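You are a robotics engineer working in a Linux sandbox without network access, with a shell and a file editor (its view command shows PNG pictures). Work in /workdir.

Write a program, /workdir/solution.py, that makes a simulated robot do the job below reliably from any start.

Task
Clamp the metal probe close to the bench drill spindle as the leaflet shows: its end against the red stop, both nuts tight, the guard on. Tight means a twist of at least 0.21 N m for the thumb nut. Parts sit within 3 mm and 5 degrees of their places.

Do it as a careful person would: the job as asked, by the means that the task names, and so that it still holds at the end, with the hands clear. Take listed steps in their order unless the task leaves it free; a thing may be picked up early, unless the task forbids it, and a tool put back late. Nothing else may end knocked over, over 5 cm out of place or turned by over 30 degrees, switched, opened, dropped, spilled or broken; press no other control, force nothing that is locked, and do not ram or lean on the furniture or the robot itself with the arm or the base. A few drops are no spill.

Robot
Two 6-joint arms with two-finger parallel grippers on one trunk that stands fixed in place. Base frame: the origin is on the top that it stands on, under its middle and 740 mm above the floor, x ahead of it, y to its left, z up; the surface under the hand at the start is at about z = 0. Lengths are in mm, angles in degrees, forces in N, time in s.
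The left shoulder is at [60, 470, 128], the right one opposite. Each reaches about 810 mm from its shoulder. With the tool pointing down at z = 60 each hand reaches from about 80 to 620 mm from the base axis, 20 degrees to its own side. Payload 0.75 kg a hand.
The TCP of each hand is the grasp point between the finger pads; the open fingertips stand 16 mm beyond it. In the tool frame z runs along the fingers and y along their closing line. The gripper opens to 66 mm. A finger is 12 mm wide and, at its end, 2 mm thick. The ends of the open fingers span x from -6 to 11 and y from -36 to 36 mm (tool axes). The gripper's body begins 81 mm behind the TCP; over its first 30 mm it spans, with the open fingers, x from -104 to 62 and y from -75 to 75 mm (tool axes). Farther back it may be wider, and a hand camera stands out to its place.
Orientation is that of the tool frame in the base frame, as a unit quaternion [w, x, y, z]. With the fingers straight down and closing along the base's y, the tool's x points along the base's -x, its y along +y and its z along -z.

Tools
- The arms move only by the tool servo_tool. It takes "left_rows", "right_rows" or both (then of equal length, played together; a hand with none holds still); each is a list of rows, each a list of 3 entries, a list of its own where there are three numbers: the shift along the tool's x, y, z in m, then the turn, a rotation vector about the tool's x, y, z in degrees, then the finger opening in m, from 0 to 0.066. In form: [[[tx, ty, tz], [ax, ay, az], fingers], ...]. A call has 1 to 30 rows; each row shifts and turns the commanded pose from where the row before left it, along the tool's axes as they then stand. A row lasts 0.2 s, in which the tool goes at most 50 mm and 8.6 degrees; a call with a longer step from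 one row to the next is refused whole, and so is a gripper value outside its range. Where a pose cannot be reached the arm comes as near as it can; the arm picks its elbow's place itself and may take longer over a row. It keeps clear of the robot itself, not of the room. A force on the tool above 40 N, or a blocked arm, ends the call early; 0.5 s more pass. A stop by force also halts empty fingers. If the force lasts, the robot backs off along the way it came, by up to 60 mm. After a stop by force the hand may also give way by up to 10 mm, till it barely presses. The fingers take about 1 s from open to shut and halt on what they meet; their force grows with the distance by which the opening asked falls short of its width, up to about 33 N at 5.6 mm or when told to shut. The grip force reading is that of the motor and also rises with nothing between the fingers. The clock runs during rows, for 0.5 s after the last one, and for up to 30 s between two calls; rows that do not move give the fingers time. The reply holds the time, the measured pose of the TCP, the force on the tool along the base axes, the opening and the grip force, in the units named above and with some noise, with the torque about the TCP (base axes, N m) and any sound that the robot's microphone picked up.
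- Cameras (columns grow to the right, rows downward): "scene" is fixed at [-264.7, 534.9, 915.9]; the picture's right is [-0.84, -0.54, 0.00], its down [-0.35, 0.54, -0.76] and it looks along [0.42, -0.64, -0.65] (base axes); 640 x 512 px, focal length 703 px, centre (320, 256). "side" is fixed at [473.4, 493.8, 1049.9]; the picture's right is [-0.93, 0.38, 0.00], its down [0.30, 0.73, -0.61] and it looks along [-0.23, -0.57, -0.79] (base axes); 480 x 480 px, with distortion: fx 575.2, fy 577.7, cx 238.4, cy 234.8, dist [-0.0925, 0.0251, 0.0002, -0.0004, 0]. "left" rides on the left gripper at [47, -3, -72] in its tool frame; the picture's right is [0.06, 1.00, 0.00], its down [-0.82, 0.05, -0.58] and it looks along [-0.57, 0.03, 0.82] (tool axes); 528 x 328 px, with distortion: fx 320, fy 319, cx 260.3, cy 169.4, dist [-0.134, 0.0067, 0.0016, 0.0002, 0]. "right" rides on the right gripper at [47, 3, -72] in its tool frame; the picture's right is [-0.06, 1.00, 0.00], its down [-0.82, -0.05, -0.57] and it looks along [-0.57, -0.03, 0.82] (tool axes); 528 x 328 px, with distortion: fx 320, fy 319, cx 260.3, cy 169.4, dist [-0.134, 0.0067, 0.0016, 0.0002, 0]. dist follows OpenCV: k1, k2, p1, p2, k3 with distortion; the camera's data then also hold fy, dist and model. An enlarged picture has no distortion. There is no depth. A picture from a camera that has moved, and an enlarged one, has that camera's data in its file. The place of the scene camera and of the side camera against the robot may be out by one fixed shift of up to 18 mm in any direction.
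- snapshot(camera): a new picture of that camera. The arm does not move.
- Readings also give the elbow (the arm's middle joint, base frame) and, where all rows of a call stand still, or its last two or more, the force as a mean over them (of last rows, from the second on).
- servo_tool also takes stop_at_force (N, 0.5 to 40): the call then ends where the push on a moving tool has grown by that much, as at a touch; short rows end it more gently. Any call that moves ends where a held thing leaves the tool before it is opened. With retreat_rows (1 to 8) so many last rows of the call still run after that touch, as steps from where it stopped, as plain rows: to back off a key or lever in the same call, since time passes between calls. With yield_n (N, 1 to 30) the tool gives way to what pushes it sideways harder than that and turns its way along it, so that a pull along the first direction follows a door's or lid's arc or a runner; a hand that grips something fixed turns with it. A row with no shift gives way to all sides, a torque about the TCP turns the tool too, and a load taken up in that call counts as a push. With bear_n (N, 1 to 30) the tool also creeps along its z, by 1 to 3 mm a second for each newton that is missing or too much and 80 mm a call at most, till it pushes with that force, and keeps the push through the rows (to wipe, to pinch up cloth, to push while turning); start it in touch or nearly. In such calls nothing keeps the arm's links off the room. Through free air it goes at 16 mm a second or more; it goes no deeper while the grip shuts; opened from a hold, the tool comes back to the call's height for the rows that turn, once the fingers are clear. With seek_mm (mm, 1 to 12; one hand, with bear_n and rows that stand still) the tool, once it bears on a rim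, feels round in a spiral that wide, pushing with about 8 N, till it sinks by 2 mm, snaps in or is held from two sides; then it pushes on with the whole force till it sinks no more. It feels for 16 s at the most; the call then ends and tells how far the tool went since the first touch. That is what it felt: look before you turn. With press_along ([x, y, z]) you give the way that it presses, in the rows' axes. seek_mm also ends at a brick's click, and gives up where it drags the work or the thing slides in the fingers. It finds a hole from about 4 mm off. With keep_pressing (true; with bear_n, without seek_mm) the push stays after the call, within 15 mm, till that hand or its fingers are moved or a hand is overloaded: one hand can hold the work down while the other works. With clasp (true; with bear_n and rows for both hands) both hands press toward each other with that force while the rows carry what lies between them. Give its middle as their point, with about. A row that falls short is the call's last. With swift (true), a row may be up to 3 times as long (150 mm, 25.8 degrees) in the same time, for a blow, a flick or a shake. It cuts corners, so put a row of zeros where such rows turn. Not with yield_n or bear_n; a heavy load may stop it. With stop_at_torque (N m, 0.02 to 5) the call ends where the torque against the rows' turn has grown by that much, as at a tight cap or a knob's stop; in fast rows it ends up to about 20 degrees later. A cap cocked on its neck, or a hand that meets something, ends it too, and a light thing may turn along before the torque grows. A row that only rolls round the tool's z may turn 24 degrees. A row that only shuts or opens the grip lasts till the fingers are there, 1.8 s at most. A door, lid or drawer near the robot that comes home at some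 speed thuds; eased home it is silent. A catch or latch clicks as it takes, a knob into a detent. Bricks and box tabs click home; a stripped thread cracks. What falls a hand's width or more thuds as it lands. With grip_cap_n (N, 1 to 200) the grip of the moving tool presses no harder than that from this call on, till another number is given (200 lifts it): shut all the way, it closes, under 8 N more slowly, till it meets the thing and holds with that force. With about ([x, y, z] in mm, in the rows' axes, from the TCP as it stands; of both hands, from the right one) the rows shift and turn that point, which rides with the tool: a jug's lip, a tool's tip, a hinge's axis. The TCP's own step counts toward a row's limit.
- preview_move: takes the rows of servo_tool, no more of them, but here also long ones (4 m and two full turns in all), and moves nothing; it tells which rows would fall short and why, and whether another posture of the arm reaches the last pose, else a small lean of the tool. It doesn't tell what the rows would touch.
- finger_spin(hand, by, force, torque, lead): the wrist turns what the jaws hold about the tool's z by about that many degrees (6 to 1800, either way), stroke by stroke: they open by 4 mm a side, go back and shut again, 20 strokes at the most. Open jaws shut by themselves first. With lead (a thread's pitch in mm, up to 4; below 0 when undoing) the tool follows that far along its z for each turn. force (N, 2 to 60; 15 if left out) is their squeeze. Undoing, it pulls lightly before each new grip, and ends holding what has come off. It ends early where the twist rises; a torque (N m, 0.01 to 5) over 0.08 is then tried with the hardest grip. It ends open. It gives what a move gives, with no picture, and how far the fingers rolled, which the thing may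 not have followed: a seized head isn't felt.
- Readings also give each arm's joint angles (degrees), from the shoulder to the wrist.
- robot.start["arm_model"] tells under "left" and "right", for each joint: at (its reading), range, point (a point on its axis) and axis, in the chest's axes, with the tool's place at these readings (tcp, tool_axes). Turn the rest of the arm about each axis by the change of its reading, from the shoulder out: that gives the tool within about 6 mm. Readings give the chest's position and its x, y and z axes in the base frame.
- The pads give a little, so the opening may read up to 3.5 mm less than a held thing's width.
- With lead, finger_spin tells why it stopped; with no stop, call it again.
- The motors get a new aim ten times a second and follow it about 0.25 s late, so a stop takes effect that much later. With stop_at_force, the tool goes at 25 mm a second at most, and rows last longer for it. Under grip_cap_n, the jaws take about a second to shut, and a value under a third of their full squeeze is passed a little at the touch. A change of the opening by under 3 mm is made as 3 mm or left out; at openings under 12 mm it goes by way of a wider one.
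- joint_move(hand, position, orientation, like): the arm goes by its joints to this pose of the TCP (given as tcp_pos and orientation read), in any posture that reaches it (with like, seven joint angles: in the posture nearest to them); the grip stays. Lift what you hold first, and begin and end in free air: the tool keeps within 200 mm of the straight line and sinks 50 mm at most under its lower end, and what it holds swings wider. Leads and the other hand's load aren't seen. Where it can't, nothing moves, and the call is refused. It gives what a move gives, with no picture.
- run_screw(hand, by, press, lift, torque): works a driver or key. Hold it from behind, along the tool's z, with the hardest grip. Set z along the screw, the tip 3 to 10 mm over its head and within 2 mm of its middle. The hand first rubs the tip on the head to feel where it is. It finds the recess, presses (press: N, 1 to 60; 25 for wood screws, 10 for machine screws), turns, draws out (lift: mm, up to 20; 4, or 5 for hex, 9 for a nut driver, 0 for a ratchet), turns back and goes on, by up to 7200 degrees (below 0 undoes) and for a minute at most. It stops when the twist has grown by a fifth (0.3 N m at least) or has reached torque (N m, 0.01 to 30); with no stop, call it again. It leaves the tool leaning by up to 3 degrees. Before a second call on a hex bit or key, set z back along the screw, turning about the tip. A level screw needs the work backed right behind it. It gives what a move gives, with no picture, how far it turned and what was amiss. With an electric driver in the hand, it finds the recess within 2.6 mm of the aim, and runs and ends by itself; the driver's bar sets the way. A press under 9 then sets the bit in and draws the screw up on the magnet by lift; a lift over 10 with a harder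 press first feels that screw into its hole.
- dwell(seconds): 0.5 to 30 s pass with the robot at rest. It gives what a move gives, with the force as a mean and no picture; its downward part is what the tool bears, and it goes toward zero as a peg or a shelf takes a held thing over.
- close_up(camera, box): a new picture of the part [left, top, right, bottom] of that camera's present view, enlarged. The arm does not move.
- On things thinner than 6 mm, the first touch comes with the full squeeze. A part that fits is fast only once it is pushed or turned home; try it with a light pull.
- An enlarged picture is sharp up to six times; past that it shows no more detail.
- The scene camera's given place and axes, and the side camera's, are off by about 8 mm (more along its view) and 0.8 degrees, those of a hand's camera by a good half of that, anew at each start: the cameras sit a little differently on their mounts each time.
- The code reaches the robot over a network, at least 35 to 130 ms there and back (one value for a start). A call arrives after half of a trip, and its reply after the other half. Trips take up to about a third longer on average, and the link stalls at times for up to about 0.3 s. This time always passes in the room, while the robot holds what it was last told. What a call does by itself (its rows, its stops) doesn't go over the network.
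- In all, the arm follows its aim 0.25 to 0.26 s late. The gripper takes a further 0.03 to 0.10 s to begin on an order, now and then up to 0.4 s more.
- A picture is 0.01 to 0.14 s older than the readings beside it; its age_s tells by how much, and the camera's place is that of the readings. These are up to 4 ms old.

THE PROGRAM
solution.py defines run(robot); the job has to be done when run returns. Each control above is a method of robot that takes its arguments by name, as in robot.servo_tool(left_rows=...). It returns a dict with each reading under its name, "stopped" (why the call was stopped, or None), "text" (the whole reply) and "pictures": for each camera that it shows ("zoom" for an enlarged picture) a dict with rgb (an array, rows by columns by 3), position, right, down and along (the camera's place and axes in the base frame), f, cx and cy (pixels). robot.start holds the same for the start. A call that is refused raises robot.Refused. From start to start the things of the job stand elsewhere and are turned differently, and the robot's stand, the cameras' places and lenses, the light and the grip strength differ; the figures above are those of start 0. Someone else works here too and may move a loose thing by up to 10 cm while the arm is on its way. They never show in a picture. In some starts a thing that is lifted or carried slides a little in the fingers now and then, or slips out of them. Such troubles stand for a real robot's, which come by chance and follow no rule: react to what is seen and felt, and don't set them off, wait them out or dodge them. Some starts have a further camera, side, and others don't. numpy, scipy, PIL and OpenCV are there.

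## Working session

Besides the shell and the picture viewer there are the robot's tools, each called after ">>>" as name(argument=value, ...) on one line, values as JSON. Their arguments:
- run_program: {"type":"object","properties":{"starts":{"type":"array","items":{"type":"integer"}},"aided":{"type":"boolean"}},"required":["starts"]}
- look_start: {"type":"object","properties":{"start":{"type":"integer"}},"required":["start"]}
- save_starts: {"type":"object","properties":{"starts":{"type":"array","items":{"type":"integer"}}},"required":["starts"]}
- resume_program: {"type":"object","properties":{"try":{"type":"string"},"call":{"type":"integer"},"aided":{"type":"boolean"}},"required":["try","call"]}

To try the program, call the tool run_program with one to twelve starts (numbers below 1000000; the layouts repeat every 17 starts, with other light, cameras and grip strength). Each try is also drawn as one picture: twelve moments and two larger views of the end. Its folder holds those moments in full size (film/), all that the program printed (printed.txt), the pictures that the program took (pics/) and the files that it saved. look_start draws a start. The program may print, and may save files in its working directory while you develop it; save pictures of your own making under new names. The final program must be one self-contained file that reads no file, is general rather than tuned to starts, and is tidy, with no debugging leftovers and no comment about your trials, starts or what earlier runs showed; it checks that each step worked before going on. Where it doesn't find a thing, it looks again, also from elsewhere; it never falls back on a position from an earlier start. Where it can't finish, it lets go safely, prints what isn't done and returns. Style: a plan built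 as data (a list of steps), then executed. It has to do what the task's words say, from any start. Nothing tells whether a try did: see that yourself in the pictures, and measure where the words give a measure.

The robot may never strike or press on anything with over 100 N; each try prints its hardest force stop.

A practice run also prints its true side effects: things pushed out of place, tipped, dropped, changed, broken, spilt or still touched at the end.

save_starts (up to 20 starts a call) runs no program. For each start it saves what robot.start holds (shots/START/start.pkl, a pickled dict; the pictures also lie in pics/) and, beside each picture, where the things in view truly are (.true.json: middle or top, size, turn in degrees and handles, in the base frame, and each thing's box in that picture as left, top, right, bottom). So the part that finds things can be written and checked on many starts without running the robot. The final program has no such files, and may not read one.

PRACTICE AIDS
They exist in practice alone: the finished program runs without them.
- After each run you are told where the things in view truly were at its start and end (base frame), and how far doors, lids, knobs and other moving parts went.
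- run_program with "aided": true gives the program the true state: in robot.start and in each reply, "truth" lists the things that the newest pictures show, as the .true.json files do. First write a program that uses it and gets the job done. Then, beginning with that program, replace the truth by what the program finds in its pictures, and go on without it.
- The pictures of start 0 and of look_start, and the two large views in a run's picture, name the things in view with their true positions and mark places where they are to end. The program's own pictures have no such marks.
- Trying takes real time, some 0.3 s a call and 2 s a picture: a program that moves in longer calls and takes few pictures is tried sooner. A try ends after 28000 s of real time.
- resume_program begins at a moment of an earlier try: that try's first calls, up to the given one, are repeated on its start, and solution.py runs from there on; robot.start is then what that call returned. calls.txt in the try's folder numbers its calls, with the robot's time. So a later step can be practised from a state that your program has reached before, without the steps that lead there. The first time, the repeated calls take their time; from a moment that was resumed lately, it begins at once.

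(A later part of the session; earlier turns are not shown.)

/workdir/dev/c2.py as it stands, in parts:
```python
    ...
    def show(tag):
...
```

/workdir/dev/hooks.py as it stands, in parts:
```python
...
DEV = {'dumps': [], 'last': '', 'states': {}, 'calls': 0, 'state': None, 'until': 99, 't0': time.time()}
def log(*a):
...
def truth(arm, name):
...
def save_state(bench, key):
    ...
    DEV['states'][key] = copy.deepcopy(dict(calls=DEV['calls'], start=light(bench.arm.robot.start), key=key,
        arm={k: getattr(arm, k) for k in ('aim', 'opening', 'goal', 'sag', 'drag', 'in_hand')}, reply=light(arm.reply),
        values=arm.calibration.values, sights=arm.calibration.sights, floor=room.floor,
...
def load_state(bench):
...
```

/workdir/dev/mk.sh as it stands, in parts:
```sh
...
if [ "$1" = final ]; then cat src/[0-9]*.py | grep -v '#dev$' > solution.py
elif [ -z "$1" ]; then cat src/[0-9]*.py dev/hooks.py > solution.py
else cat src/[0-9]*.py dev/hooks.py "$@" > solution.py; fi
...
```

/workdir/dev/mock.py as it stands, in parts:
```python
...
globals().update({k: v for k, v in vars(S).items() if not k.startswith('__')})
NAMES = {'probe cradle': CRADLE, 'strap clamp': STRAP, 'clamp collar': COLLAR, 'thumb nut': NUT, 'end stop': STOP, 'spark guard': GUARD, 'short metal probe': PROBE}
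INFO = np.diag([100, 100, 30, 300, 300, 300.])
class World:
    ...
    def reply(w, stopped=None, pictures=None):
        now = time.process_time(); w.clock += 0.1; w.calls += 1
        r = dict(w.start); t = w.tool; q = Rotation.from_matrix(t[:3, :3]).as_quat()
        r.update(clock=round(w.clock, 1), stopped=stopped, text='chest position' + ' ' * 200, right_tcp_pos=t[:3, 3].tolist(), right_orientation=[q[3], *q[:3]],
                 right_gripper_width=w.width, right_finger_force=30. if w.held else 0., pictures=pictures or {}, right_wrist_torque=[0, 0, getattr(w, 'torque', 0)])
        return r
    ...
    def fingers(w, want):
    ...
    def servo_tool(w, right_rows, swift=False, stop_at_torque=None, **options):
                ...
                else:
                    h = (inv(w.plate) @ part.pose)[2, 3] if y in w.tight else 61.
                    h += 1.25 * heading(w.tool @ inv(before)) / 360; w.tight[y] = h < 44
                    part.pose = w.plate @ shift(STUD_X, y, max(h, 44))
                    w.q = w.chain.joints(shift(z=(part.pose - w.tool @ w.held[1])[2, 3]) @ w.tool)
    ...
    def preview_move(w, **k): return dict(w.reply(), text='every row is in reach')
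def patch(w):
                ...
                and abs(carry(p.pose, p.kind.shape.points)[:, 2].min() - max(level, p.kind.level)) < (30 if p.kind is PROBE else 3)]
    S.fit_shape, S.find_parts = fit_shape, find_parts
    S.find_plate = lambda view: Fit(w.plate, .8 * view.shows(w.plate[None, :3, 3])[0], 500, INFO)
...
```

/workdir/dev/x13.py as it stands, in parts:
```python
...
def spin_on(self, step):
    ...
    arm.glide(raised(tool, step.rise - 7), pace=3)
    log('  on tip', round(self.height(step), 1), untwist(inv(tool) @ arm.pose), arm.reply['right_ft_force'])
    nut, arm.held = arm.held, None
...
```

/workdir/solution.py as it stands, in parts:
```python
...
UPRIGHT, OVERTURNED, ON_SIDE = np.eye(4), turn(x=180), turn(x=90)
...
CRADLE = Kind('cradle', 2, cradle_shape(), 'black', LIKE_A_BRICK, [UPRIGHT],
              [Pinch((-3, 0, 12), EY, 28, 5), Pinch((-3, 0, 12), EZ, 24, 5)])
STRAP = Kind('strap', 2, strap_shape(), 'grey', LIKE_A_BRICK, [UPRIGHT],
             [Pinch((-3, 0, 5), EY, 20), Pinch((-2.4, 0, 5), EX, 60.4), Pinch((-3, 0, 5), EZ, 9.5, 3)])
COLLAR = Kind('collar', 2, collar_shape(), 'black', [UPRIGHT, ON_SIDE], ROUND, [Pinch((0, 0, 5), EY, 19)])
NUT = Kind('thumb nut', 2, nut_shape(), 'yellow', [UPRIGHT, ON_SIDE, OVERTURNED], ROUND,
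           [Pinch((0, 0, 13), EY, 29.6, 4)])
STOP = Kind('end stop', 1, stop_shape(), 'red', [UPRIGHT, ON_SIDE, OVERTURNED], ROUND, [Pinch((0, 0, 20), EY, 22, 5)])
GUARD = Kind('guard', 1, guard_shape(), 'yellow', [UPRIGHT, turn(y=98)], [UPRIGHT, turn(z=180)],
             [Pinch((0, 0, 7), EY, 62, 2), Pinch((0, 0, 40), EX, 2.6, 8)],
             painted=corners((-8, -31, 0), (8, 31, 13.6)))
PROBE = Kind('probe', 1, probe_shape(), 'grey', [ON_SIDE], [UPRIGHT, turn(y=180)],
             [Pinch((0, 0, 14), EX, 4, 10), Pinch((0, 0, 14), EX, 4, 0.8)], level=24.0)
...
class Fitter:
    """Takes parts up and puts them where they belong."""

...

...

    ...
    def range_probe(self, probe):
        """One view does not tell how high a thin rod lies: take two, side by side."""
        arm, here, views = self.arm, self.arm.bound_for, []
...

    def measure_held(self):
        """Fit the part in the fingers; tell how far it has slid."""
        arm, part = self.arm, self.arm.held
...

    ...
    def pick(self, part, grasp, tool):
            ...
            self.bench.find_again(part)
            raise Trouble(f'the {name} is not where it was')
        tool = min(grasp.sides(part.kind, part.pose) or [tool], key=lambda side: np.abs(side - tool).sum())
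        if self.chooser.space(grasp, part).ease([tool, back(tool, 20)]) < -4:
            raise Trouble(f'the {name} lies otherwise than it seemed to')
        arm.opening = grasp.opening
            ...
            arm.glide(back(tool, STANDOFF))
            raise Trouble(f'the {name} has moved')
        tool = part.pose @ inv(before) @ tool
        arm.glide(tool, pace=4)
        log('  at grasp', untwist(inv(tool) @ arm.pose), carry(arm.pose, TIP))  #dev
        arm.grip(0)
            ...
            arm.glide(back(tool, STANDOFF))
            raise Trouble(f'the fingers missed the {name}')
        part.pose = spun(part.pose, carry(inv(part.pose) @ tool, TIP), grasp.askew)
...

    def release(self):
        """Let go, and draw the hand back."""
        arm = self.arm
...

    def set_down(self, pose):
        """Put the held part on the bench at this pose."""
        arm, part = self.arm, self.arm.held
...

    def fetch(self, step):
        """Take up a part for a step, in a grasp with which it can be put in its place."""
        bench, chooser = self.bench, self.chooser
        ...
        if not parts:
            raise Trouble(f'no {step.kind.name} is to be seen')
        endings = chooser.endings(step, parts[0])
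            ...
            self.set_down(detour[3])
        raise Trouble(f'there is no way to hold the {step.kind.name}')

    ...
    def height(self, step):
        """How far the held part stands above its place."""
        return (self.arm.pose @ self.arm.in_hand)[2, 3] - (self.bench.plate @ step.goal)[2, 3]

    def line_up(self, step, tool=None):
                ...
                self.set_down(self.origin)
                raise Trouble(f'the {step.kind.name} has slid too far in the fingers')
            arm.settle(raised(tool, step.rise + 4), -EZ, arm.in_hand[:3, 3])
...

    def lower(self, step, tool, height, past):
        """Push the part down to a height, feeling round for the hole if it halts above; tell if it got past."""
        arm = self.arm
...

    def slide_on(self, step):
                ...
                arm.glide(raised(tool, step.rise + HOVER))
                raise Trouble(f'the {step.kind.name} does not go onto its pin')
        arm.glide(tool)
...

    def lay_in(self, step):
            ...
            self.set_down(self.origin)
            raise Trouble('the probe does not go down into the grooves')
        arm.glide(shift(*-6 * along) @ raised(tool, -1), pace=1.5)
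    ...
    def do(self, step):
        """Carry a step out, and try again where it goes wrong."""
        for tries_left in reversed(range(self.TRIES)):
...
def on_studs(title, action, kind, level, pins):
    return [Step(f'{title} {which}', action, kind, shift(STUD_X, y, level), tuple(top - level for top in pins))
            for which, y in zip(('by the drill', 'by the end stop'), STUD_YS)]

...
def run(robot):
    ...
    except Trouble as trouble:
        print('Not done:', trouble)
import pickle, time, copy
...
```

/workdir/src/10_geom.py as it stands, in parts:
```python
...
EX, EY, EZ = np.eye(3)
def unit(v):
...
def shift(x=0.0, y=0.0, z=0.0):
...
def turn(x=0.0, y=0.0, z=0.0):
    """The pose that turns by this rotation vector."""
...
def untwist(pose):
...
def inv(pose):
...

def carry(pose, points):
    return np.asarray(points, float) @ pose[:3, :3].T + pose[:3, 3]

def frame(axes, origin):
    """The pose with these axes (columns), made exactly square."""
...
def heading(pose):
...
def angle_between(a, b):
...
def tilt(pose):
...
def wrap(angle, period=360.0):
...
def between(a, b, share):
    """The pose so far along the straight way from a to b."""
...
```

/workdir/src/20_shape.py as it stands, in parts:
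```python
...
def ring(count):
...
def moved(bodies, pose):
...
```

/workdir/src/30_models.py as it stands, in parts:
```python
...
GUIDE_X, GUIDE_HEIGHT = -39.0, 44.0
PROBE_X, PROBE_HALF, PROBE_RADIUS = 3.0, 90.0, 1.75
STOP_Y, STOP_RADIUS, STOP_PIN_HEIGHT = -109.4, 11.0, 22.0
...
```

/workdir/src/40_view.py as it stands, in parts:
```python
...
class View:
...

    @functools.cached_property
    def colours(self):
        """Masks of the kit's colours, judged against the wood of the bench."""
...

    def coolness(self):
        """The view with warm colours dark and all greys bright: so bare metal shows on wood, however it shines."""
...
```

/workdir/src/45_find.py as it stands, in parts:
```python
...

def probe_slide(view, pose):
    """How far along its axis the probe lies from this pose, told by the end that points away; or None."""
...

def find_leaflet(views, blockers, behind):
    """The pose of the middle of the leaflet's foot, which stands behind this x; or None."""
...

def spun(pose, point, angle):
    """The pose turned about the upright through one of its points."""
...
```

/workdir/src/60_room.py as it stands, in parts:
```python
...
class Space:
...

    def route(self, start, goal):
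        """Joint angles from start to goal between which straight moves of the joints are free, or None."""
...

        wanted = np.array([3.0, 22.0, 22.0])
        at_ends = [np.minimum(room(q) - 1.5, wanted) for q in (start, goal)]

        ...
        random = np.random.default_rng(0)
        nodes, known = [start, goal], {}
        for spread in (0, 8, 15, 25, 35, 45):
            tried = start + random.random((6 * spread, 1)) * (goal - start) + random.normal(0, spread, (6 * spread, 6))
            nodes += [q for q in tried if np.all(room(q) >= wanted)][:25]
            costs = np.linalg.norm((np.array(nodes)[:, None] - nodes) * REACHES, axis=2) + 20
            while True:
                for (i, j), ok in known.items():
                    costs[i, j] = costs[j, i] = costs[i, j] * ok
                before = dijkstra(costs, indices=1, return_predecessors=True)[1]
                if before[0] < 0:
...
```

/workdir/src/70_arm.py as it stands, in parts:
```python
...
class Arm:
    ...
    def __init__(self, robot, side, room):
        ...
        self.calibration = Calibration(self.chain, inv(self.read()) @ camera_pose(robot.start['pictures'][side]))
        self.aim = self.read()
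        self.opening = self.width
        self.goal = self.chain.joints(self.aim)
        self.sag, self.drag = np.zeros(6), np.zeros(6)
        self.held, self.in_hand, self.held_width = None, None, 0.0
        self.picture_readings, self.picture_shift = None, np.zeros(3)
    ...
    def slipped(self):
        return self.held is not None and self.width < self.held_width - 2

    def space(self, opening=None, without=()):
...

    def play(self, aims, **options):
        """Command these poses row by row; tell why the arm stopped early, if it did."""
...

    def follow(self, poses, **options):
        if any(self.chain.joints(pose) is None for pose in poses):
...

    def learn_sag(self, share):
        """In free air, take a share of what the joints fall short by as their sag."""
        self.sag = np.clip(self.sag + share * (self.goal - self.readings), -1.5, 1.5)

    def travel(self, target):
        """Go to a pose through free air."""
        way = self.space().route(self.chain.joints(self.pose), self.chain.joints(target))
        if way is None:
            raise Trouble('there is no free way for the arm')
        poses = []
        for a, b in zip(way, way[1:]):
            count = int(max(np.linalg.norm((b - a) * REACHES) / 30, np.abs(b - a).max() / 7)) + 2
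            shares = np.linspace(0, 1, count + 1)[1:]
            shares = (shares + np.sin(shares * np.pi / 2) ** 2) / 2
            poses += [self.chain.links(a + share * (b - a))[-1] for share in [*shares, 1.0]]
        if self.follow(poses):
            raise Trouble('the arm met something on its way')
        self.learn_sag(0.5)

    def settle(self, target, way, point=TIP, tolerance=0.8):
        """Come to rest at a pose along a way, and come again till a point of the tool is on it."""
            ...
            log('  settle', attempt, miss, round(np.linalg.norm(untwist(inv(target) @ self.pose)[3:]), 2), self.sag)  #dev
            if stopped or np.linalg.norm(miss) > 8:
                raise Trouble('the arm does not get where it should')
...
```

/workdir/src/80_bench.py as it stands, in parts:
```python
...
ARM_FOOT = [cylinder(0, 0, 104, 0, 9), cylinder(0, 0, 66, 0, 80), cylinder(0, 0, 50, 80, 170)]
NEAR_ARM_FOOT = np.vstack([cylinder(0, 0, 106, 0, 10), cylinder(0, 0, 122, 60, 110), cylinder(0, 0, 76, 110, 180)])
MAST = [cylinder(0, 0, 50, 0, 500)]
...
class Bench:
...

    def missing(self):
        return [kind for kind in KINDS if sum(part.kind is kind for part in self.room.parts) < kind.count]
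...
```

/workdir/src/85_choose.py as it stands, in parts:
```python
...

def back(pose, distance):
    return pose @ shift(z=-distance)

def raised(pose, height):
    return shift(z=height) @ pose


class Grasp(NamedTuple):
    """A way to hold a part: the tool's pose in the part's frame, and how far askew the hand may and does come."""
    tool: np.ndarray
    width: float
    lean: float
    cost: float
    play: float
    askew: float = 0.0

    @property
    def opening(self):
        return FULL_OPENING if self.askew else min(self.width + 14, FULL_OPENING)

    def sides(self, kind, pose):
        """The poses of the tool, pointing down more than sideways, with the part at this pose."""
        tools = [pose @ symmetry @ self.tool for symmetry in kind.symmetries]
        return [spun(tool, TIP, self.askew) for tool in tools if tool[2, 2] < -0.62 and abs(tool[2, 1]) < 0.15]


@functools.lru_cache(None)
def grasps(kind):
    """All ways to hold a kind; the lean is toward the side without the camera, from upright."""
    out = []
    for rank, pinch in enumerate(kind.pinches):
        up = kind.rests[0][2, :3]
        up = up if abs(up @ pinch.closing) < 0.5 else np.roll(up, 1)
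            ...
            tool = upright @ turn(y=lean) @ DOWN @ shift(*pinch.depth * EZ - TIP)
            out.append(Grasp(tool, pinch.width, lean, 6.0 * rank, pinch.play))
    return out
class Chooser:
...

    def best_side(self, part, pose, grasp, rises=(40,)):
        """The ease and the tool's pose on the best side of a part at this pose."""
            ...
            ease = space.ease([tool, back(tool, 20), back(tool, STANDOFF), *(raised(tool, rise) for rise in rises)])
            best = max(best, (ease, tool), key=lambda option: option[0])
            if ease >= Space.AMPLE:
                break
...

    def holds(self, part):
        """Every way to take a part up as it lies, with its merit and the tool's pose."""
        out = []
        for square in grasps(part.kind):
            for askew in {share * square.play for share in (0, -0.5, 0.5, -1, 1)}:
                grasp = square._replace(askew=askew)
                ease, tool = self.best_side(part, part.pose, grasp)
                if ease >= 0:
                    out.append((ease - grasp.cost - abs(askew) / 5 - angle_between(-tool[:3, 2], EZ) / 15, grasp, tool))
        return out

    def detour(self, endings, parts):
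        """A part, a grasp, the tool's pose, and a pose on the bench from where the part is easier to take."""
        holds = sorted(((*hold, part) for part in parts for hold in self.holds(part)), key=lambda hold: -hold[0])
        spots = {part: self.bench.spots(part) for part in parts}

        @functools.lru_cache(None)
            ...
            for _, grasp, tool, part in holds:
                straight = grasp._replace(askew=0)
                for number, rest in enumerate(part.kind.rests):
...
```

View /workdir/pics/m.png

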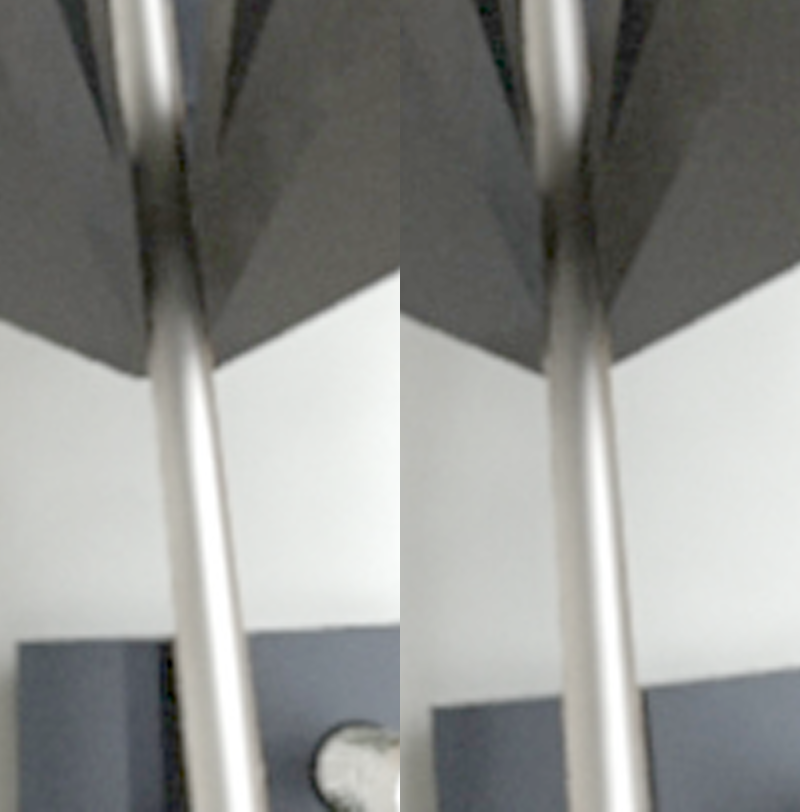

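```bash
cd /workdir && cat > dev/ed.py <<'EOF'
def sub(p,*pairs):
    p='/workdir/'+p; s=open(p).read()
    for a,b in pairs:
        assert s.count(a)==1,(p,a,s.count(a))
        s=s.replace(a,b)
    open(p,'w').write(s)
def cut(p,start,end,new):
    """replace from the start marker up to (not including) the end marker"""
    p='/workdir/'+p; s=open(p).read()
    assert s.count(start)==1,(p,start,s.count(start))
    i=s.index(start); j=s.index(end,i+len(start)) if end else len(s)
    open(p,'w').write(s[:i]+new+s[j:])
EOF
python3 - <<'EOF'
exec(open('/workdir/dev/ed.py').read())
cut('src/45_find.py','def probe_slide(','def find_leaflet(','''def probe_slide(views, pose):
    """How far along its axis the probe lies from this pose, told by its ends before a warm ground; or None."""
    steps, slides = np.arange(-30, 30, 0.2), []
    across = np.r_[-5, np.arange(-2, 2.1, 0.5), 5][:, None] * unit(np.cross(EZ, pose[:3, 2]))
    before = np.repeat([0, 1 / 15], [16, 15])
    for view, side in itertools.product(views, (-1, 1)):
        ridge = carry(pose, side * (PROBE_HALF + steps)[:, None] * EZ) + PROBE_RADIUS * EZ
        cool = view.coolness.sample(view.project(ridge[:, None] + across))[..., 0]
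        rod, flanks = cool[:, 1:-1].max(axis=1), cool[:, [0, -1]].max(axis=1)
        fall = ndimage.convolve1d(rod, before - before[::-1])
        fall *= view.shows(ridge) & (ndimage.convolve1d(rod - flanks, before) > 30)
        if fall.max() > 35:
            slides.append(side * steps[fall.argmax()])
    return np.median(slides) if slides else None


def fit_probe(views, guesses, doubt, blockers=()):
    fit = max((best_fit(PROBE.shape, some, guesses, doubt, 3.0, blockers)
               for some in (views, [view.coolness for view in views])), key=lambda fit: fit.score)
    fit.pose = fit.pose @ shift(z=probe_slide(views, fit.pose) or 0.0)
    return fit


''')
sub('src/40_view.py',("    def coolness(self):","    @functools.cached_property\n    def coolness(self):"))

sub('src/60_room.py',
('''        wanted = np.array([3.0, 22.0, 22.0])
''','''        wanted = np.array([3.0, clearance, clearance])
'''),
("    def route(self, start, goal):","    def route(self, start, goal, clearance):"),
('''        nodes, known = [start, goal], {}
        for spread in (0, 8, 15, 25, 35, 45):
            tried = start + random.random((6 * spread, 1)) * (goal - start) + random.normal(0, spread, (6 * spread, 6))
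            nodes += [q for q in tried if np.all(room(q) >= wanted)][:25]
''','''        nodes, known = [start, goal], {}
        ends = [self.chain.links(q)[-1] for q in nodes]
        ways_out = [self.chain.joints(shift(z=rise) @ end @ shift(z=-retreat))
                    for end in ends for rise, retreat in itertools.product((0, 50, 120), (0, 40, 100)) if rise + retreat]
        for spread in (0, 8, 15, 25, 35, 45):
            tried = start + random.random((6 * spread, 1)) * (goal - start) + random.normal(0, spread, (6 * spread, 6))
            nodes += [q for q in tried if np.all(room(q) >= wanted)][:25]
            nodes += [q for q in ways_out if spread == 8 and q is not None and free(q)]
'''))

sub('src/70_arm.py',
('''        self.sag, self.drag = np.zeros(6), np.zeros(6)
''','''        self.sag, self.drag, self.adrift = np.zeros(6), np.zeros(6), False
'''),
('''        return self.held is not None and self.width < self.held_width - 2
''','''        return self.held is not None and self.width < self.held_width - 3.5
'''))
cut('src/70_arm.py','    def play(self','    def follow(','''    def rows(self, aims, longest):
        """The rows that take the command through these poses, each so many times the usual row at most."""
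        rows, last = [], self.aim
        for aim in aims:
            step = untwist(inv(last) @ aim)
            count = int(max(np.linalg.norm(step[:3]) / 48, np.linalg.norm(step[3:]) / 8.4) / longest) + 1
            for pose in [between(last, aim, (k + 1) / count) for k in range(count)]:
                step, last = untwist(inv(last) @ pose).round(6), pose
                rows.append([(step[:3] / 1000).tolist(), step[3:].tolist(), self.opening / 1000])
        return rows

    def play(self, aims, **options):
        """Command these poses row by row; tell why the arm stopped early, if it did."""
        rows, self.aim = self.rows(aims, 3 if options.get('swift') else 1), aims[-1]
        for first in range(0, len(rows), 30):
            self.reply = self.robot.servo_tool(**{f'{self.side}_rows': rows[first:first + 30]}, **options)
            if self.reply['stopped']:
                log('STOP', self.reply['stopped'], self.width, self.reply['right_ft_force'])  #dev
                self.aim, self.goal, self.adrift = self.read(), self.readings, True
                break
        if self.slipped:
            raise Trouble(f'the {self.held.kind.name} slipped out of the fingers')
        return self.reply['stopped']

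    def may_reach(self, pose):
        """Whether the robot, which keeps clear of itself, would let the tool come to a pose near its foot."""
        nearer = shift(*3 * unit((self.chain.shoulder - pose[:3, 3]) * [1, 1, 0])) @ pose
        above, end = (self.calibration.readings(raised(nearer, rise)) for rise in (120, 0))
        way = [*np.linspace(self.goal, above, 7)[1:], end]
        rows = self.rows([self.chain.links(q + self.sag)[-1] for q in way], np.inf)
        return f'{len(rows)} (row' not in self.robot.preview_move(**{f'{self.side}_rows': rows})['text']

''')
cut('src/70_arm.py','    def learn_sag(','        poses = []\n','''    def learn_sag(self, share):
        """In free air, take a share of what the joints fall short by as their sag.

        A stop moves the command unseen; then the joints tell where the command stands instead.
        """
        if self.adrift:
            self.goal, self.adrift = self.readings, False
            self.aim = self.aims([self.goal])[0]
        self.sag = np.clip(self.sag + share * (self.goal - self.readings), -3, 3)

    def travel(self, target):
        """Go to a pose through free air."""
        self.learn_sag(0)
        space = self.space(max(self.width, self.opening))
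        ways = (space.route(self.chain.joints(self.pose), self.chain.joints(target), clearance)
                for clearance in (22, 15, 10) if space.gaps(target).min() > 0)
        way = next(filter(None, ways), None)
        if way is None:
            raise Trouble('there is no free way for the arm')
''')
sub('src/70_arm.py',
('''        self.learn_sag(0.5)

''','''        far_off = np.linalg.norm((self.pose - target)[:3, 3]) > 6
        log('  far off', (self.pose - target)[:3, 3], self.sag) if far_off else None  #dev
        self.learn_sag(0.8 if far_off else 0.5)
        if far_off:
            self.follow([target] * 2)

'''),
("np.linalg.norm(miss) > 8:","np.linalg.norm(miss) > 15:"))
sub('src/10_geom.py',('''def carry(''','''def raised(pose, height):
    return shift(z=height) @ pose


def back(pose, distance):
    return pose @ shift(z=-distance)


def carry('''),
('''def frame(''','''def turned(pose, point, rotation):
    """The pose turned about one of its points by a rotation vector."""
    centre = carry(pose, point)
    return shift(*centre) @ turn(*rotation) @ shift(*-centre) @ pose


def spun(pose, point, angle):
    return turned(pose, point, angle * EZ)


def nearest(poses, pose):
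    return min(poses, key=lambda other: np.abs(other - pose).sum())


def frame('''))
cut('src/45_find.py','def spun(',None,'')
cut('src/85_choose.py','def back(','class Grasp','')
cut('src/85_choose.py','class Grasp(','@functools.lru_cache(None)\ndef grasps','''class Grasp(NamedTuple):
    """A way to hold a part: the tool's pose in the part's frame, and how far askew the hand comes."""
    tool: np.ndarray
    pinch: Pinch
    lean: float
    cost: float
    swivel: float = 0.0
    roll: float = 0.0

    @property
    def opening(self):
        return FULL_OPENING if self.swivel or self.roll else min(self.pinch.width + 14, FULL_OPENING)

    @property
    def square(self):
        return self._replace(swivel=0.0, roll=0.0)

    def sides(self, kind, pose):
        """The poses of the tool, pointing down more than sideways, with the part at this pose."""
        tools = [pose @ symmetry @ self.tool for symmetry in kind.symmetries]
        return [spun(turned(tool, TIP, self.roll * np.cross(EZ, tool[:3, 1])), TIP, self.swivel)
                for tool in tools if tool[2, 2] < -0.62 and abs(tool[2, 1]) < 0.15]


''')
sub('src/85_choose.py',("Grasp(tool, pinch.width, lean, 6.0 * rank, pinch.play)","Grasp(tool, pinch, lean, 6.0 * rank)"),
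('''            best = max(best, (ease, tool), key=lambda option: option[0])
''','''            if ease > max(best[0], 0) and self.near_foot(tool) and not self.arm.may_reach(tool):
                continue
            best = max(best, (ease, tool), key=lambda option: option[0])
'''),
('''    def best_side(''','''    def near_foot(self, tool):
        foot = self.room.fixed['foot']
        return gap(BODY_PLANES + finger_planes(34), tool, carry(foot.pose, foot.points)) < 22

    def best_side('''),
("straight = grasp._replace(askew=0)","straight = grasp.square"))
cut('src/85_choose.py','    def holds(','    def detour(','''    def holds(self, part):
        """Ways to take a part up as it lies, each with its merit and the tool's pose; askew only where need be."""
        out = []
        for rolls, swivels in (((0,), (0,)), ((0,), (-1, -0.5, 0.5, 1)), ((-1, -0.7, 0.7, 1), (-1, -0.5, 0, 0.5, 1))):
            for grasp in grasps(part.kind) if max([hold[0] for hold in out], default=0) < 3 else []:
                askew = {(a * grasp.pinch.swivel, b * grasp.pinch.roll) for a in swivels for b in rolls
                         if (grasp.pinch.swivel or not a) and (grasp.pinch.roll or not b)}
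                for swivel, roll in askew:
                    hold = grasp._replace(swivel=swivel, roll=roll)
                    ease, tool = self.best_side(part, part.pose, hold)
                    if ease >= 0:
                        awkward = (abs(swivel) + abs(roll)) / 6 + angle_between(-tool[:3, 2], EZ) / 15
                        out.append((ease - grasp.cost - awkward, hold, tool))
        return out

''')
sub('src/80_bench.py',("cylinder(0, 0, 122, 60, 110), cylinder(0, 0, 76, 110, 180)","cylinder(0, 0, 110, 60, 110), cylinder(0, 0, 66, 110, 180)"))
EOF
cat > src/90_job.py <<'EOF'
# --------------------------------------------------------------------------- handling parts


class Fitter:
    """Takes parts up and puts them where they belong."""

    TRIES = 7
    TIGHT = 0.4  # N m beyond what the arm reads while a nut runs free

    def __init__(self, bench):
        self.bench, self.arm, self.room = bench, bench.arm, bench.room
        self.chooser = Chooser(bench)
        self.grasp, self.origin = None, None

    # ----- measuring

    def views_of(self, part):
        view = self.arm.look()
        return [view, self.arm.zoom(view, carry(part.pose, part.kind.shape.points))]

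    def measure(self, part):
        """Fit a part that lies loose; tell how far it is from where it was thought to be."""
        views, blockers = self.views_of(part), self.room.bodies(part, self.room.fixed.get('rest'))
        if part.kind is PROBE:
            fit = fit_probe(views, [part.pose], [4, 4, 0.1, 0.1, 0.1, 4], blockers)
        else:
            fit = best_fit(part.kind.shape, views, [part.pose], [4, 4, 0.7, 1, 1, 8], 2.5, blockers)
        moved_by = np.linalg.norm(carry(fit.pose, part.kind.middle) - part.middle)
        log('  measure', untwist(fit.pose), round(fit.score, 2), round(moved_by, 1))  #dev
        if fit.score < 0.4:
            return np.inf
        part.pose = fit.pose
        return moved_by

    def range_probe(self, probe):
        """One view does not tell how high a thin rod lies: take two, side by side."""
        arm, here, views = self.arm, self.arm.bound_for, []
        for side in (-1, 1):
            poses = [raised(here, 25) @ shift(y=aside * side) for aside in (30, 20, 10, 0)]
            arm.travel(next((pose for pose in poses if arm.space().ease([pose]) > 0), here))
            views.append(arm.look())
        arm.travel(here)
        ray = probe.middle - probe.seen_from
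        guesses = [shift(*ray * (level - probe.middle[2]) / ray[2]) @ probe.pose for level in range(2, 52, 6)]
        fit = fit_probe(views, guesses, [5, 5, 5, 4, 4, 4], self.room.bodies(probe, self.room.fixed.get('rest')))
        log('  ranged', fit.pose[:3, 3], round(90 - tilt(fit.pose), 1), round(fit.score, 2))  #dev
        if fit.score < 0.45:
            return np.inf
        along = fit.pose[:3, 2]
        level, across = fit.pose[2, 3], unit(np.cross(EZ, along))
        for usual in (PROBE_RADIUS, PROBE_RADIUS + PROBE.level, PLATE_HEIGHT + PROBE_HEIGHT):
            if abs(level - usual) < 3 and abs(along[2]) < 0.035:
                level, along = usual, along * [1, 1, 0]
        probe.pose = frame(np.c_[across, np.cross(along, across), along], (*fit.pose[:2, 3], level))
        probe.pose = probe.pose @ shift(z=probe_slide(views, probe.pose) or 0.0)
        probe.seen_from = views[-1].eye
        if level == PROBE_RADIUS + PROBE.level:
            self.room.fixed['rest'] = Solid.of(PROBE_REST, probe.pose, 5)
        return 0.0

    def measure_held(self):
        """Fit the part in the fingers; tell how far it has slid."""
        arm, part = self.arm, self.arm.held
        part.pose = arm.pose @ arm.in_hand
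        views = self.views_of(part)
        tool = views[0].pose @ inv(arm.calibration.mount)
        for view in views:
            view.blockers = moved(finger_planes(round(arm.width + 2)), tool)
            view.pose = views[0].pose
        guess = tool @ arm.in_hand
        fit = self.fit_held_probe(views, guess) if part.kind is PROBE else self.fit_held(views, guess, tool)
        change = untwist(inv(guess) @ fit.pose)
        log('  held', change, round(fit.score, 2), 'width', arm.width)  #dev
        self.bench.sight_plate(views[0])
        if fit.score < 0.3:
            return np.inf
        arm.in_hand, part.pose = inv(tool) @ fit.pose, fit.pose
        return np.linalg.norm(change[:3]) + 0.3 * np.linalg.norm(change[3:])

    def fit_held(self, views, guess, tool):
        shape, doubt = self.arm.held.kind.shape, in_axes([2, 1, 2, 1.5, 3, 1.5], self.arm.in_hand)
        fit = fit_shape(shape, views, guess, doubt, 2.0)
        if fit.score > 0.58:
            return fit
        slides = [shift(*aside * tool[:3, 0] - down * EZ) @ turned(guess, carry(inv(guess) @ tool, TIP), pitch * tool[:3, 1])
                  for aside, down, pitch in itertools.product((-4, 0, 4), (-3, 0, 4, 8), (-12, 0, 12))]
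        return max((fit_shape(shape, views, slid, doubt, 2.0) for slid in slides), key=lambda fit: fit.score * fit.support)

    def fit_held_probe(self, views, guess):
        """An end that shows much nearer than it should tells that the probe has sunk in the fingers."""
        fit = best_fit(PROBE.shape, views, [guess], [1, 0.05, 0.05, 0.05, 0.05, 1.5], 2.0)
        slide = probe_slide(views, fit.pose) or 0.0
        log('  slide', round(slide, 1))  #dev
        ends = carry(fit.pose, [PROBE_HALF * EZ, -PROBE_HALF * EZ])
        sight = ends[np.argmax(ends @ views[0].pose[:3, 2])] - views[0].eye
        sunk = slide * (sight @ fit.pose[:3, 2]) * sight[2] / (sight[:2] @ sight[:2])
        fit.pose = fit.pose @ shift(z=slide) if abs(slide) < 2 else raised(fit.pose, -np.clip(sunk, 0, 10))
        return fit

    def sits(self, step, part):
        """Whether the camera shows a part in its place."""
        goal = nearest([self.bench.plate @ step.goal @ symmetry for symmetry in part.kind.symmetries], part.pose)
        if part.kind is PROBE:
            return self.probe_sits(part, goal)
        views, blockers = self.views_of(part), self.room.bodies(part)
        fits = [fit_shape(part.kind.shape, views, guess, [2, 2, 2, 2, 2, 3], 2.0, blockers) for guess in (goal, part.pose)]
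        fit = max(fits, key=lambda fit: fit.score)
        off = untwist(inv(goal) @ fit.pose)
        log('  result', off, round(fit.score, 2))  #dev
        if fit.score > 0.4:
            part.pose = fit.pose
        return fit.score > 0.4 and np.abs(off[:3]).max() < 3.2 and np.abs(off[3:]).max() < 5

    def probe_sits(self, probe, goal):
        """Whether the probe lies along the grooves, with its end at the stop."""
        stop = next(part for part in self.room.parts if part.kind is STOP and part.mounted)
        views, blockers = self.views_of(stop), self.room.bodies(probe, stop)
        at_stop = fit_shape(STOP.shape, views, stop.pose, [2, 2, 0.05, 0.05, 0.05, 0.05], 2.0,
                            blockers + moved(probe.bodies, goal))
        goal = shift(*(at_stop.pose - stop.pose)[:3, 3]) @ goal
        fit = best_fit(PROBE.shape, views[:1], [goal], [3, 0.05, 0.05, 0.05, 0.05, 2], 2.0, blockers)
        off, slide = untwist(inv(goal) @ fit.pose), probe_slide(views, fit.pose)
        log('  result', off, round(fit.score, 2), 'end', slide, 'stop', (at_stop.pose - stop.pose)[:3, 3], round(at_stop.score, 2))  #dev
        probe.seen_from = views[0].eye
        return (fit.score > 0.4 and abs(off[0]) < 2 and np.abs(off[3:]).max() < 1.5
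                and slide is not None and abs(slide) < 1.8)

    # ----- taking up and putting down

    def pick(self, part, grasp, tool):
        arm, name = self.arm, part.kind.name
        arm.opening = FULL_OPENING
        arm.travel(back(tool, STANDOFF))
        if (self.range_probe(part) if part.kind is PROBE else self.measure(part)) > 12:
            self.bench.find_again(part)
            raise Trouble(f'the {name} is not where it was')
        tool = nearest(grasp.sides(part.kind, part.pose) or [tool], tool)
        if self.chooser.space(grasp, part).ease([tool, back(tool, 20)]) < -4:
            raise Trouble(f'the {name} lies otherwise than it seemed to')
        arm.opening = grasp.opening
        arm.settle(back(tool, 22), tool[:3, 2], tolerance=min(1.5, (grasp.opening - grasp.pinch.width) / 6))
        before = part.pose
        if self.measure(part) > 3:
            arm.glide(back(tool, STANDOFF))
            raise Trouble(f'the {name} has moved')
        tool = part.pose @ inv(before) @ tool
        square = nearest(grasp.square.sides(part.kind, part.pose) or [tool], tool) if grasp.swivel or grasp.roll else tool
        arm.glide(tool, pace=4)
        log('  at grasp', untwist(inv(tool) @ arm.pose), carry(arm.pose, TIP))  #dev
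        arm.grip(0)
        log('  gripped', arm.width, arm.reply['right_finger_force'], untwist(inv(tool) @ arm.pose))  #dev
        if not max(grasp.pinch.width - 3.5, 0.4) < arm.width < grasp.pinch.width + 1.5:
            arm.grip(grasp.opening)
            arm.glide(back(tool, STANDOFF))
            raise Trouble(f'the fingers missed the {name}')
        self.grasp, self.origin = grasp.square, part.pose
        arm.held, arm.in_hand, arm.held_width = part, inv(arm.pose) @ tool @ inv(square) @ part.pose, arm.width
        arm.glide(raised(tool, self.bench.lift(part)), pace=6)

    def release(self):
        """Let go, and draw the hand back."""
        arm = self.arm
        arm.held.pose, arm.held = arm.pose @ arm.in_hand, None
        arm.grip(self.grasp.opening)
        arm.glide(back(arm.bound_for, STANDOFF), pace=10)

    def set_down(self, pose):
        """Put the held part on the bench at this pose."""
        arm, part = self.arm, self.arm.held
        tool = self.chooser.best_side(part, pose, self.grasp)[1]
        if tool is None:
            raise Trouble(f'the {part.kind.name} cannot be put down there')
        pose = tool @ inv(self.grasp.tool)
        arm.travel(raised(tool, HOVER))
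        self.measure_held()
        flat = nearest([pose @ symmetry @ inv(arm.in_hand) for symmetry in part.kind.symmetries], tool)
        if self.chooser.space(self.grasp).ease([flat]) < -8:
            lowest = [carry(at, part.kind.shape.points)[:, 2].min() for at in (pose, tool @ arm.in_hand)]
            flat = raised(tool, max(lowest[0] - lowest[1], 0))
        arm.glide(raised(flat, 6), raised(flat, -1), pace=4)
        self.release()
        part.pose, part.seen_from = pose, carry(arm.pose, arm.calibration.mount[:3, 3])

    def fetch(self, step):
        """Take up a part for a step, in a grasp with which it can be put in its place."""
        bench, chooser = self.bench, self.chooser
        bench.search(bench.plate[:3, 3], lambda: not bench.loose(step.kind))
        parts = bench.loose(step.kind)
        if not parts:
            raise Trouble(f'no {step.kind.name} is to be seen')
        endings = chooser.endings(step, parts[0])
        for _ in range(3):
            (_, grasp, tool), part = max(((chooser.direct(endings, part, part.pose), part) for part in parts),
                                         key=lambda option: option[0][0])
            if grasp is not None:
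                log('direct', part.middle, grasp.lean, grasp.cost)  #dev
                return self.pick(part, grasp, tool)
            detour = chooser.detour(endings, parts)
            if detour is None:
                break
            log('detour', detour[0].middle, detour[1][2:], untwist(detour[3]))  #dev
            self.pick(*detour[:3])
            self.set_down(detour[3])
        raise Trouble(f'there is no way to hold the {step.kind.name}')

    # ----- fitting

    def height(self, step):
        """How far the held part stands above its place."""
        return (self.arm.pose @ self.arm.in_hand)[2, 3] - (self.bench.plate @ step.goal)[2, 3]

    def line_up(self, step):
        """Bring a part to rest just over its pin; give the tool's pose with the part in its place."""
        arm, bench = self.arm, self.bench
        if arm.held is None:
            self.fetch(step)
        tool = self.chooser.place_side(step, arm.held, self.grasp)[1]
        place = inv(bench.plate) @ tool @ inv(self.grasp.tool)
        place = nearest([step.goal @ symmetry for symmetry in step.kind.symmetries], place)
        arm.travel(raised(tool, step.rise + HOVER))
        slid = self.measure_held()
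        for _ in range(4):
            tool = bench.plate @ place @ inv(arm.in_hand)
            if slid > 30 or self.chooser.space(self.grasp).ease([tool]) < -4:
                self.set_down(self.origin)
                raise Trouble(f'the {step.kind.name} has slid too far in the fingers')
            if slid > 3:
                arm.glide(raised(tool, step.rise + 14))
            arm.settle(raised(tool, step.rise + 4), -EZ, arm.in_hand[:3, 3])
            slid = self.measure_held()
            if slid < 0.9:
                break
        return tool

    def lower(self, step, tool, height, past):
        """Push the part down to a height, feeling round for the hole if it halts above; tell if it got past."""
        arm = self.arm
        arm.glide(raised(tool, height), pace=4)
        log('  down', height, round(self.height(step), 1), untwist(inv(tool) @ arm.pose), arm.reply['right_ft_force'])  #dev
        for radius in (1.2, 2.2, 3.2):
            if self.height(step) < past:
                return True
            arm.follow([shift(*radius * way) @ raised(tool, height) for way in [*ring(10), 0 * EX]])
            log('  wiggled', radius, round(self.height(step), 1), untwist(inv(tool) @ arm.pose), arm.reply['right_ft_force'])  #dev
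        return self.height(step) < past

    def slide_on(self, step):
        """Put a part on its pins."""
        arm = self.arm
        tool = self.line_up(step)
        for height, past in [*((entry - 11, entry - 5.5) for entry in step.entries if entry > 11), (-4, 2.5)]:
            if not self.lower(step, tool, height, past):
                arm.glide(raised(tool, step.rise + HOVER))
                raise Trouble(f'the {step.kind.name} does not go onto its pin')
        arm.glide(tool)
        self.leave(step)

    def lay_in(self, step):
        """Lower the probe into the grooves, between the stop and the spindle, and push it to the stop."""
        arm, along = self.arm, self.bench.plate[:3, 1]
        tool = self.line_up(step._replace(goal=shift(y=2.0) @ step.goal))
        arm.glide(raised(tool, -2), pace=3)
        log('  down', untwist(inv(tool) @ arm.pose), arm.reply['right_ft_force'])  #dev
        if self.height(step) > 4:
            arm.glide(raised(tool, step.rise + HOVER))
            self.set_down(self.origin)
            raise Trouble('the probe does not go down into the grooves')
        arm.glide(shift(*-7 * along) @ raised(tool, -1), pace=1.5)
        log('  slid', untwist(inv(tool) @ arm.pose), arm.reply['right_ft_force'])  #dev
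        self.leave(step)

    def leave(self, step):
        """Let the part go and see, if need be from elsewhere, that it is in its place."""
        part, goal = self.arm.held, self.bench.plate @ step.goal
        self.release()
        self.arm.grip(FULL_OPENING)
        bearing = heading(self.arm.pose @ inv(DOWN))
        for aside in (0, 30, -30):
            if aside:
                self.bench.look_at(carry(goal, part.kind.middle), 170, bearing + aside, (15, 30, 0))
            if self.sits(step, part):
                part.pose, part.mounted = goal, True
                return
        raise Trouble(f'the {part.kind.name} does not sit in its place')

    # ----- screwing

    def longest_stroke(self, step, nut):
        """The longest free clockwise stroke round a nut: its angle, the grasp, and the tool's pose at its start."""
        goal, options = self.bench.plate @ step.goal, []
        for grasp in grasps(NUT):
            if abs(grasp.lean - step.lean) <= 10:
                space = self.chooser.space(grasp, nut)
                tools = [goal @ turn(z=-angle) @ grasp.tool for angle in range(0, 360, 5)]
                free = [space.ease([tool, raised(tool, step.rise + 4)]) > 3 for tool in tools]
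                for first, tool in enumerate(tools):
                    count = [*np.roll(free, -first)[:34], False].index(False) - 1
                    if count > 0 and space.ease([back(tool, STANDOFF)]) > 0:
                        options.append((5 * count, grasp, tool))
        if not options:
            raise Trouble('there is no room to turn the thumb nut')
        return max(options, key=lambda option: option[0] - abs(option[1].lean - step.lean))

    def nut_height(self, step, nut):
        """Look how high a nut stands over its seat; None where it does not show."""
        goal = self.bench.plate @ step.goal
        fit = fit_shape(NUT.shape, self.views_of(nut), nut.pose, [1, 1, 3, 2, 2, 1], 2.0, self.room.bodies(nut))
        log('  nut', untwist(inv(goal) @ fit.pose), round(fit.score, 2), truth(self.arm, 'thumb nut'))  #dev
        return (inv(goal) @ fit.pose)[2, 3] if fit.score > 0.45 else None

    def twist_on(self, nut):
        """The torque with which a nut resists being turned clockwise."""
        reply, side = self.arm.reply, self.arm.side
        lever = (self.arm.pose - nut.pose)[:3, 3] / 1000
        return reply[f'{side}_wrist_torque'][2] + np.cross(lever, reply[f'{side}_ft_force'])[2]

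    def tighten(self, step):
        """Run a nut down stroke by stroke, and once it is on its seat turn it on till it is tight."""
        arm, goal = self.arm, self.bench.plate @ step.goal
        nut = min((part for part in self.room.parts if part.kind is NUT),
                  key=lambda part: np.linalg.norm((part.pose - goal)[:2, 3]))
        angle, grasp, start = self.longest_stroke(step, nut)
        axis, height = inv(grasp.tool)[:3, 3], (inv(goal) @ nut.pose)[2, 3]
        log('  stroke', angle, grasp.lean, arm.chain.joints(start))  #dev

        def at(turned_by, rise):
            return raised(spun(start, axis, -turned_by), rise)

        arm.opening = grasp.opening
        arm.travel(back(at(0, height), STANDOFF))
        self.bench.sight_plate(arm.look())
        start = self.bench.plate @ inv(goal @ inv(step.goal)) @ start
        arm.settle(back(at(0, height), 15), start[:3, 2], axis)
        arm.glide(at(0, height), pace=4)
        idle, seated, tight = [], False, False
        for count in range(int(12 * 360 / angle)):
            if seated or count % 4 == 0:
                seen = self.nut_height(step, nut)
                height = max(height if seen is None else seen, -0.5)
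            arm.opening = 0.0
            if seated and height < 2:
                tight = self.draw_tight(nut, [at(a, height) for a in np.arange(0, angle / 2, 2.0)], np.median(idle or [0.1]))
                seated = not tight and self.twist_on(nut) > self.TIGHT / 2
            else:
                press = 3 if height > step.rise - 1.5 else 1
                poses = [at(a, height - press) for a in np.linspace(0, angle, int(angle / 8) + 2)[1:]]
                seated = bool(arm.follow([arm.bound_for, *poses], stop_at_torque=0.3))
                idle += [] if seated else [self.twist_on(nut)]
                log('  turned', count, arm.reply['clock'], round(height, 1), arm.width, round(self.twist_on(nut), 2), arm.reply['right_wrist_torque'], arm.reply['right_ft_force'])  #dev
            if abs(arm.width - grasp.pinch.width) > 4:
                tight = None
            reached = np.clip(angle / 2 + wrap(heading(start @ inv(arm.pose)) - angle / 2), 0, angle)
            height -= PITCH * reached / 360
            nut.pose = raised(self.bench.plate @ step.goal, height)
            arm.grip(grasp.opening)
            arm.follow([at(a, height) for a in [*np.linspace(reached, 0, int(reached / 20) + 2)[1:], 0]], swift=True)
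            arm.learn_sag(0.3)
            if tight is not False:
                break
        self.nut_height(step, nut)  #dev
        arm.glide(back(arm.bound_for, STANDOFF), pace=10)
        if not tight:
            raise Trouble('the thumb nut does not come tight')

    def draw_tight(self, nut, poses, idle):
        """Turn a nut through these poses, one by one, till it resists enough; tell if it does."""
        for pose in poses:
            self.arm.follow([pose] * 3)
            log('  tighter', round(heading(poses[0] @ inv(pose))), round(heading(poses[0] @ inv(self.arm.pose)), 1), round(self.twist_on(nut), 2), round(idle, 2), self.arm.reply['right_wrist_torque'], self.arm.reply['right_ft_force'], self.arm.width)  #dev
            if self.twist_on(nut) > max(idle, 0) + self.TIGHT:
                return True
        return False

    # ----- going on after trouble

    def recover(self):
        """Look for a part that has left the fingers."""
        arm = self.arm
        if arm.slipped:
            part, arm.held = arm.held, None
            part.pose = arm.pose @ arm.in_hand
            arm.grip(FULL_OPENING)
            self.bench.find_again(part)

    def do(self, step):
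        """Carry a step out, and try again where it goes wrong."""
        for tries_left in reversed(range(self.TRIES)):
            try:
                self.recover()
                return step.action(self, step)
            except Trouble as trouble:
                print(f'{step.title}: {trouble}')
                if not tries_left:
                    raise

    def stand_back(self):
        """Put down what the hand holds, and take it clear of the work."""
        arm = self.arm
        if arm.held is not None and not arm.slipped:
            self.set_down(self.origin)
        arm.held, arm.opening = None, FULL_OPENING
        arm.travel(arm.home)


# --------------------------------------------------------------------------- the job


class Step(NamedTuple):
    title: str
    action: Callable
    kind: Kind
    goal: np.ndarray  # the part's pose on the plate
    entries: tuple  # the heights over its place at which the part meets its pins
    lean: float = 35.0  # the lean of the hand that shows the part best

    @property
    def rise(self):
        return self.entries[0]


def on_studs(title, action, kind, level, pins):
    return [Step(f'{title} {which}', action, kind, shift(STUD_X, y, level), tuple(top - level for top in pins))
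            for which, y in zip(('by the drill', 'by the end stop'), STUD_YS)]


PLAN = [
    *on_studs('Fit the cradle', Fitter.slide_on, CRADLE, 0.0, (STUD_HEIGHT, GUIDE_HEIGHT)),
    Step('Fit the end stop', Fitter.slide_on, STOP, shift(PROBE_X, STOP_Y), (STOP_PIN_HEIGHT,), lean=0.0),
    Step('Lay the probe in', Fitter.lay_in, PROBE,
         shift(PROBE_X, STOP_Y + STOP_RADIUS + PROBE_HALF, PROBE_HEIGHT) @ ON_SIDE, (16,), lean=10.0),
    *on_studs('Fit the strap', Fitter.slide_on, STRAP, 25.0, (STUD_HEIGHT, GUIDE_HEIGHT)),
    *on_studs('Fit the collar', Fitter.slide_on, COLLAR, 35.0, (STUD_HEIGHT,)),
    *on_studs('Put on the thumb nut', Fitter.slide_on, NUT, THREAD_HEIGHT, (STUD_HEIGHT,)),
    *on_studs('Tighten the thumb nut', Fitter.tighten, NUT, 44.0, (THREAD_HEIGHT,)),
    Step('Fit the guard', Fitter.slide_on, GUARD, shift(GUARD_X, GUARD_Y), (GUARD_PIN_HEIGHT,), lean=45.0),
]


def run(robot):
    bench = Bench(robot)
    fitter = Fitter(bench)
    left = list(PLAN)
    first = load_state(bench)  #dev
    left = left[first or 0:]  #dev
    if first is not None: bench.survey = lambda: None  #dev
    try:
        bench.survey()
        while left:
            save_state(bench, len(PLAN) - len(left))  #dev
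            if len(PLAN) - len(left) >= DEV['until']: return  #dev
            log('=====', left[0].title)  #dev
            fitter.do(left[0])
            left.pop(0)
    except (Trouble, robot.Refused) as trouble:
        print(f'Giving up: {trouble}')
    save_state(bench, 99)  #dev
    try:
        fitter.stand_back()
    except (Trouble, robot.Refused) as trouble:
        print(f'The hand cannot stand back: {trouble}')
    print('Not done: ' + '; '.join(step.title for step in left) if left else 'The probe is clamped and the guard is on.')
EOF
python3 - <<'EOF'
exec(open('/workdir/dev/ed.py').read())
sub('src/30_models.py',("PROBE_X, PROBE_HALF, PROBE_RADIUS = 3.0, 90.0, 1.75","PROBE_X, PROBE_HEIGHT, PROBE_HALF, PROBE_RADIUS = 3.0, 23.2, 90.0, 1.75"))
sub('src/70_arm.py',("        self.aim = self.read()\n        self.opening","        self.aim = self.home = self.read()\n        self.opening"))
sub('src/80_bench.py',('''    def missing(self):''','''    def lift(self, part):
        """How far to lift a part so that it comes clear of any pin that stands in it."""
        points, body = self.room.points(part), carry(part.pose, part.points)
        points = points[points[:, 2] < PLATE_HEIGHT + STUD_HEIGHT + 1]
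        within = points[cKDTree(body[:, :2]).query(points[:, :2])[0] < 3]
        return max(40.0, within[:, 2].max(initial=0) - body[:, 2].min() + 10)

    def missing(self):'''))
sub('dev/mock.py',("if y in w.tight else 61.","if y in w.tight else max((inv(w.plate) @ w.tool @ w.held[1])[2, 3], 52.)"),
("w.tight[y] = h < 44\n","\n                    if h <= 52: w.tight[y] = h < 44\n"),
("    S.fit_shape, S.find_parts =","    S.probe_slide = lambda *a: 0.0\n    S.fit_shape, S.find_parts ="),
("w.clock += 0.1; w.calls += 1","w.clock += 0.1; w.calls += 1; w.start['right_ft_force'] = [0, 0, 0]"))
sub('dev/hooks.py',("'drag', 'in_hand')","'drag', 'in_hand', 'home')"))
EOF
dev/mk.sh && timeout 500 python3 dev/mock.py 0 > /tmp/m0.txt; tail -5 /tmp/m0.txt; grep -E 'MOCK|: the|: there|detour|stroke|Error|Not done|Giving' /tmp/m0.txt | head -30
```

```text
built 2082
Giving up: there is no way to hold the probe

===== state 99 call 145 clock 224.1 real 26 cpu 27
Not done: Lay the probe in; Fit the strap by the drill; Fit the strap by the end stop; Fit the collar by the drill; Fit the collar by the end stop; Put on the thumb nut by the drill; Put on the thumb nut by the end stop; Tighten the thumb nut by the drill; Tighten the thumb nut by the end stop; Fit the guard
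RESULT ['0'] +++---------- clock 229 calls 146 pics 61 cpu 27 worst gap 3.4
Lay the probe in: the probe has slid too far in the fingers
Lay the probe in: the probe lies otherwise than it seemed to
Lay the probe in: there is no way to hold the probe
Lay the probe in: there is no way to hold the probe
Lay the probe in: there is no way to hold the probe
Lay the probe in: there is no way to hold the probe
Lay the probe in: there is no way to hold the probe
Giving up: there is no way to hold the probe
Not done: Lay the probe in; Fit the strap by the drill; Fit the strap by the end stop; Fit the collar by the drill; Fit the collar by the end stop; Put on the thumb nut by the drill; Put on the thumb nut by the end stop; Tighten the thumb nut by the drill; Tighten the thumb nut by the end stop; Fit the guard
```

```bash
cd /workdir && grep -A22 '===== Lay' /tmp/m0.txt | cut -c1-170
```

```text
===== Lay the probe in
direct [ 194.   -215.     26.19] 10 0.0
  ranged [ 194.   -215.     26.19] 0.0 0.8
  settle 0 [0.2  0.49 0.29] 0.08 [ 0.   -0.   -0.08  0.   -0.    0.  ]
  measure [ 194.   -215.     26.19   89.88    5.5     5.5 ] 0.8 0.1
  at grasp [-0.4  -0.26 -0.36  0.04 -0.07  0.01] [ 192.7  -202.15   17.6 ]
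  gripped 2.7 30.0 [-0.4  -0.26 -0.36  0.04 -0.07  0.01]
  slide 0.0
  held [ 0.32  0.01 -0.1   0.02 -0.04  0.06] 0.8 width 2.7
  plate [-0.  0.  0.  0.  0. -0.] 0.8 500
  slide 0.0
  held [-0.14 -0.    0.08 -0.01 -0.   -0.03] 0.8 width 2.7
  plate [-0.  0.  0.  0.  0. -0.] 0.8 500
Lay the probe in: the probe has slid too far in the fingers
direct [ 194.   -215.     26.19] 10 0.0
  ranged [ 194.04 -214.9     1.69] 0.0 0.8
Lay the probe in: the probe lies otherwise than it seemed to
Lay the probe in: there is no way to hold the probe
Lay the probe in: there is no way to hold the probe
Lay the probe in: there is no way to hold the probe
Lay the probe in: there is no way to hold the probe
Lay the probe in: there is no way to hold the probe
Giving up: there is no way to hold the probe
```

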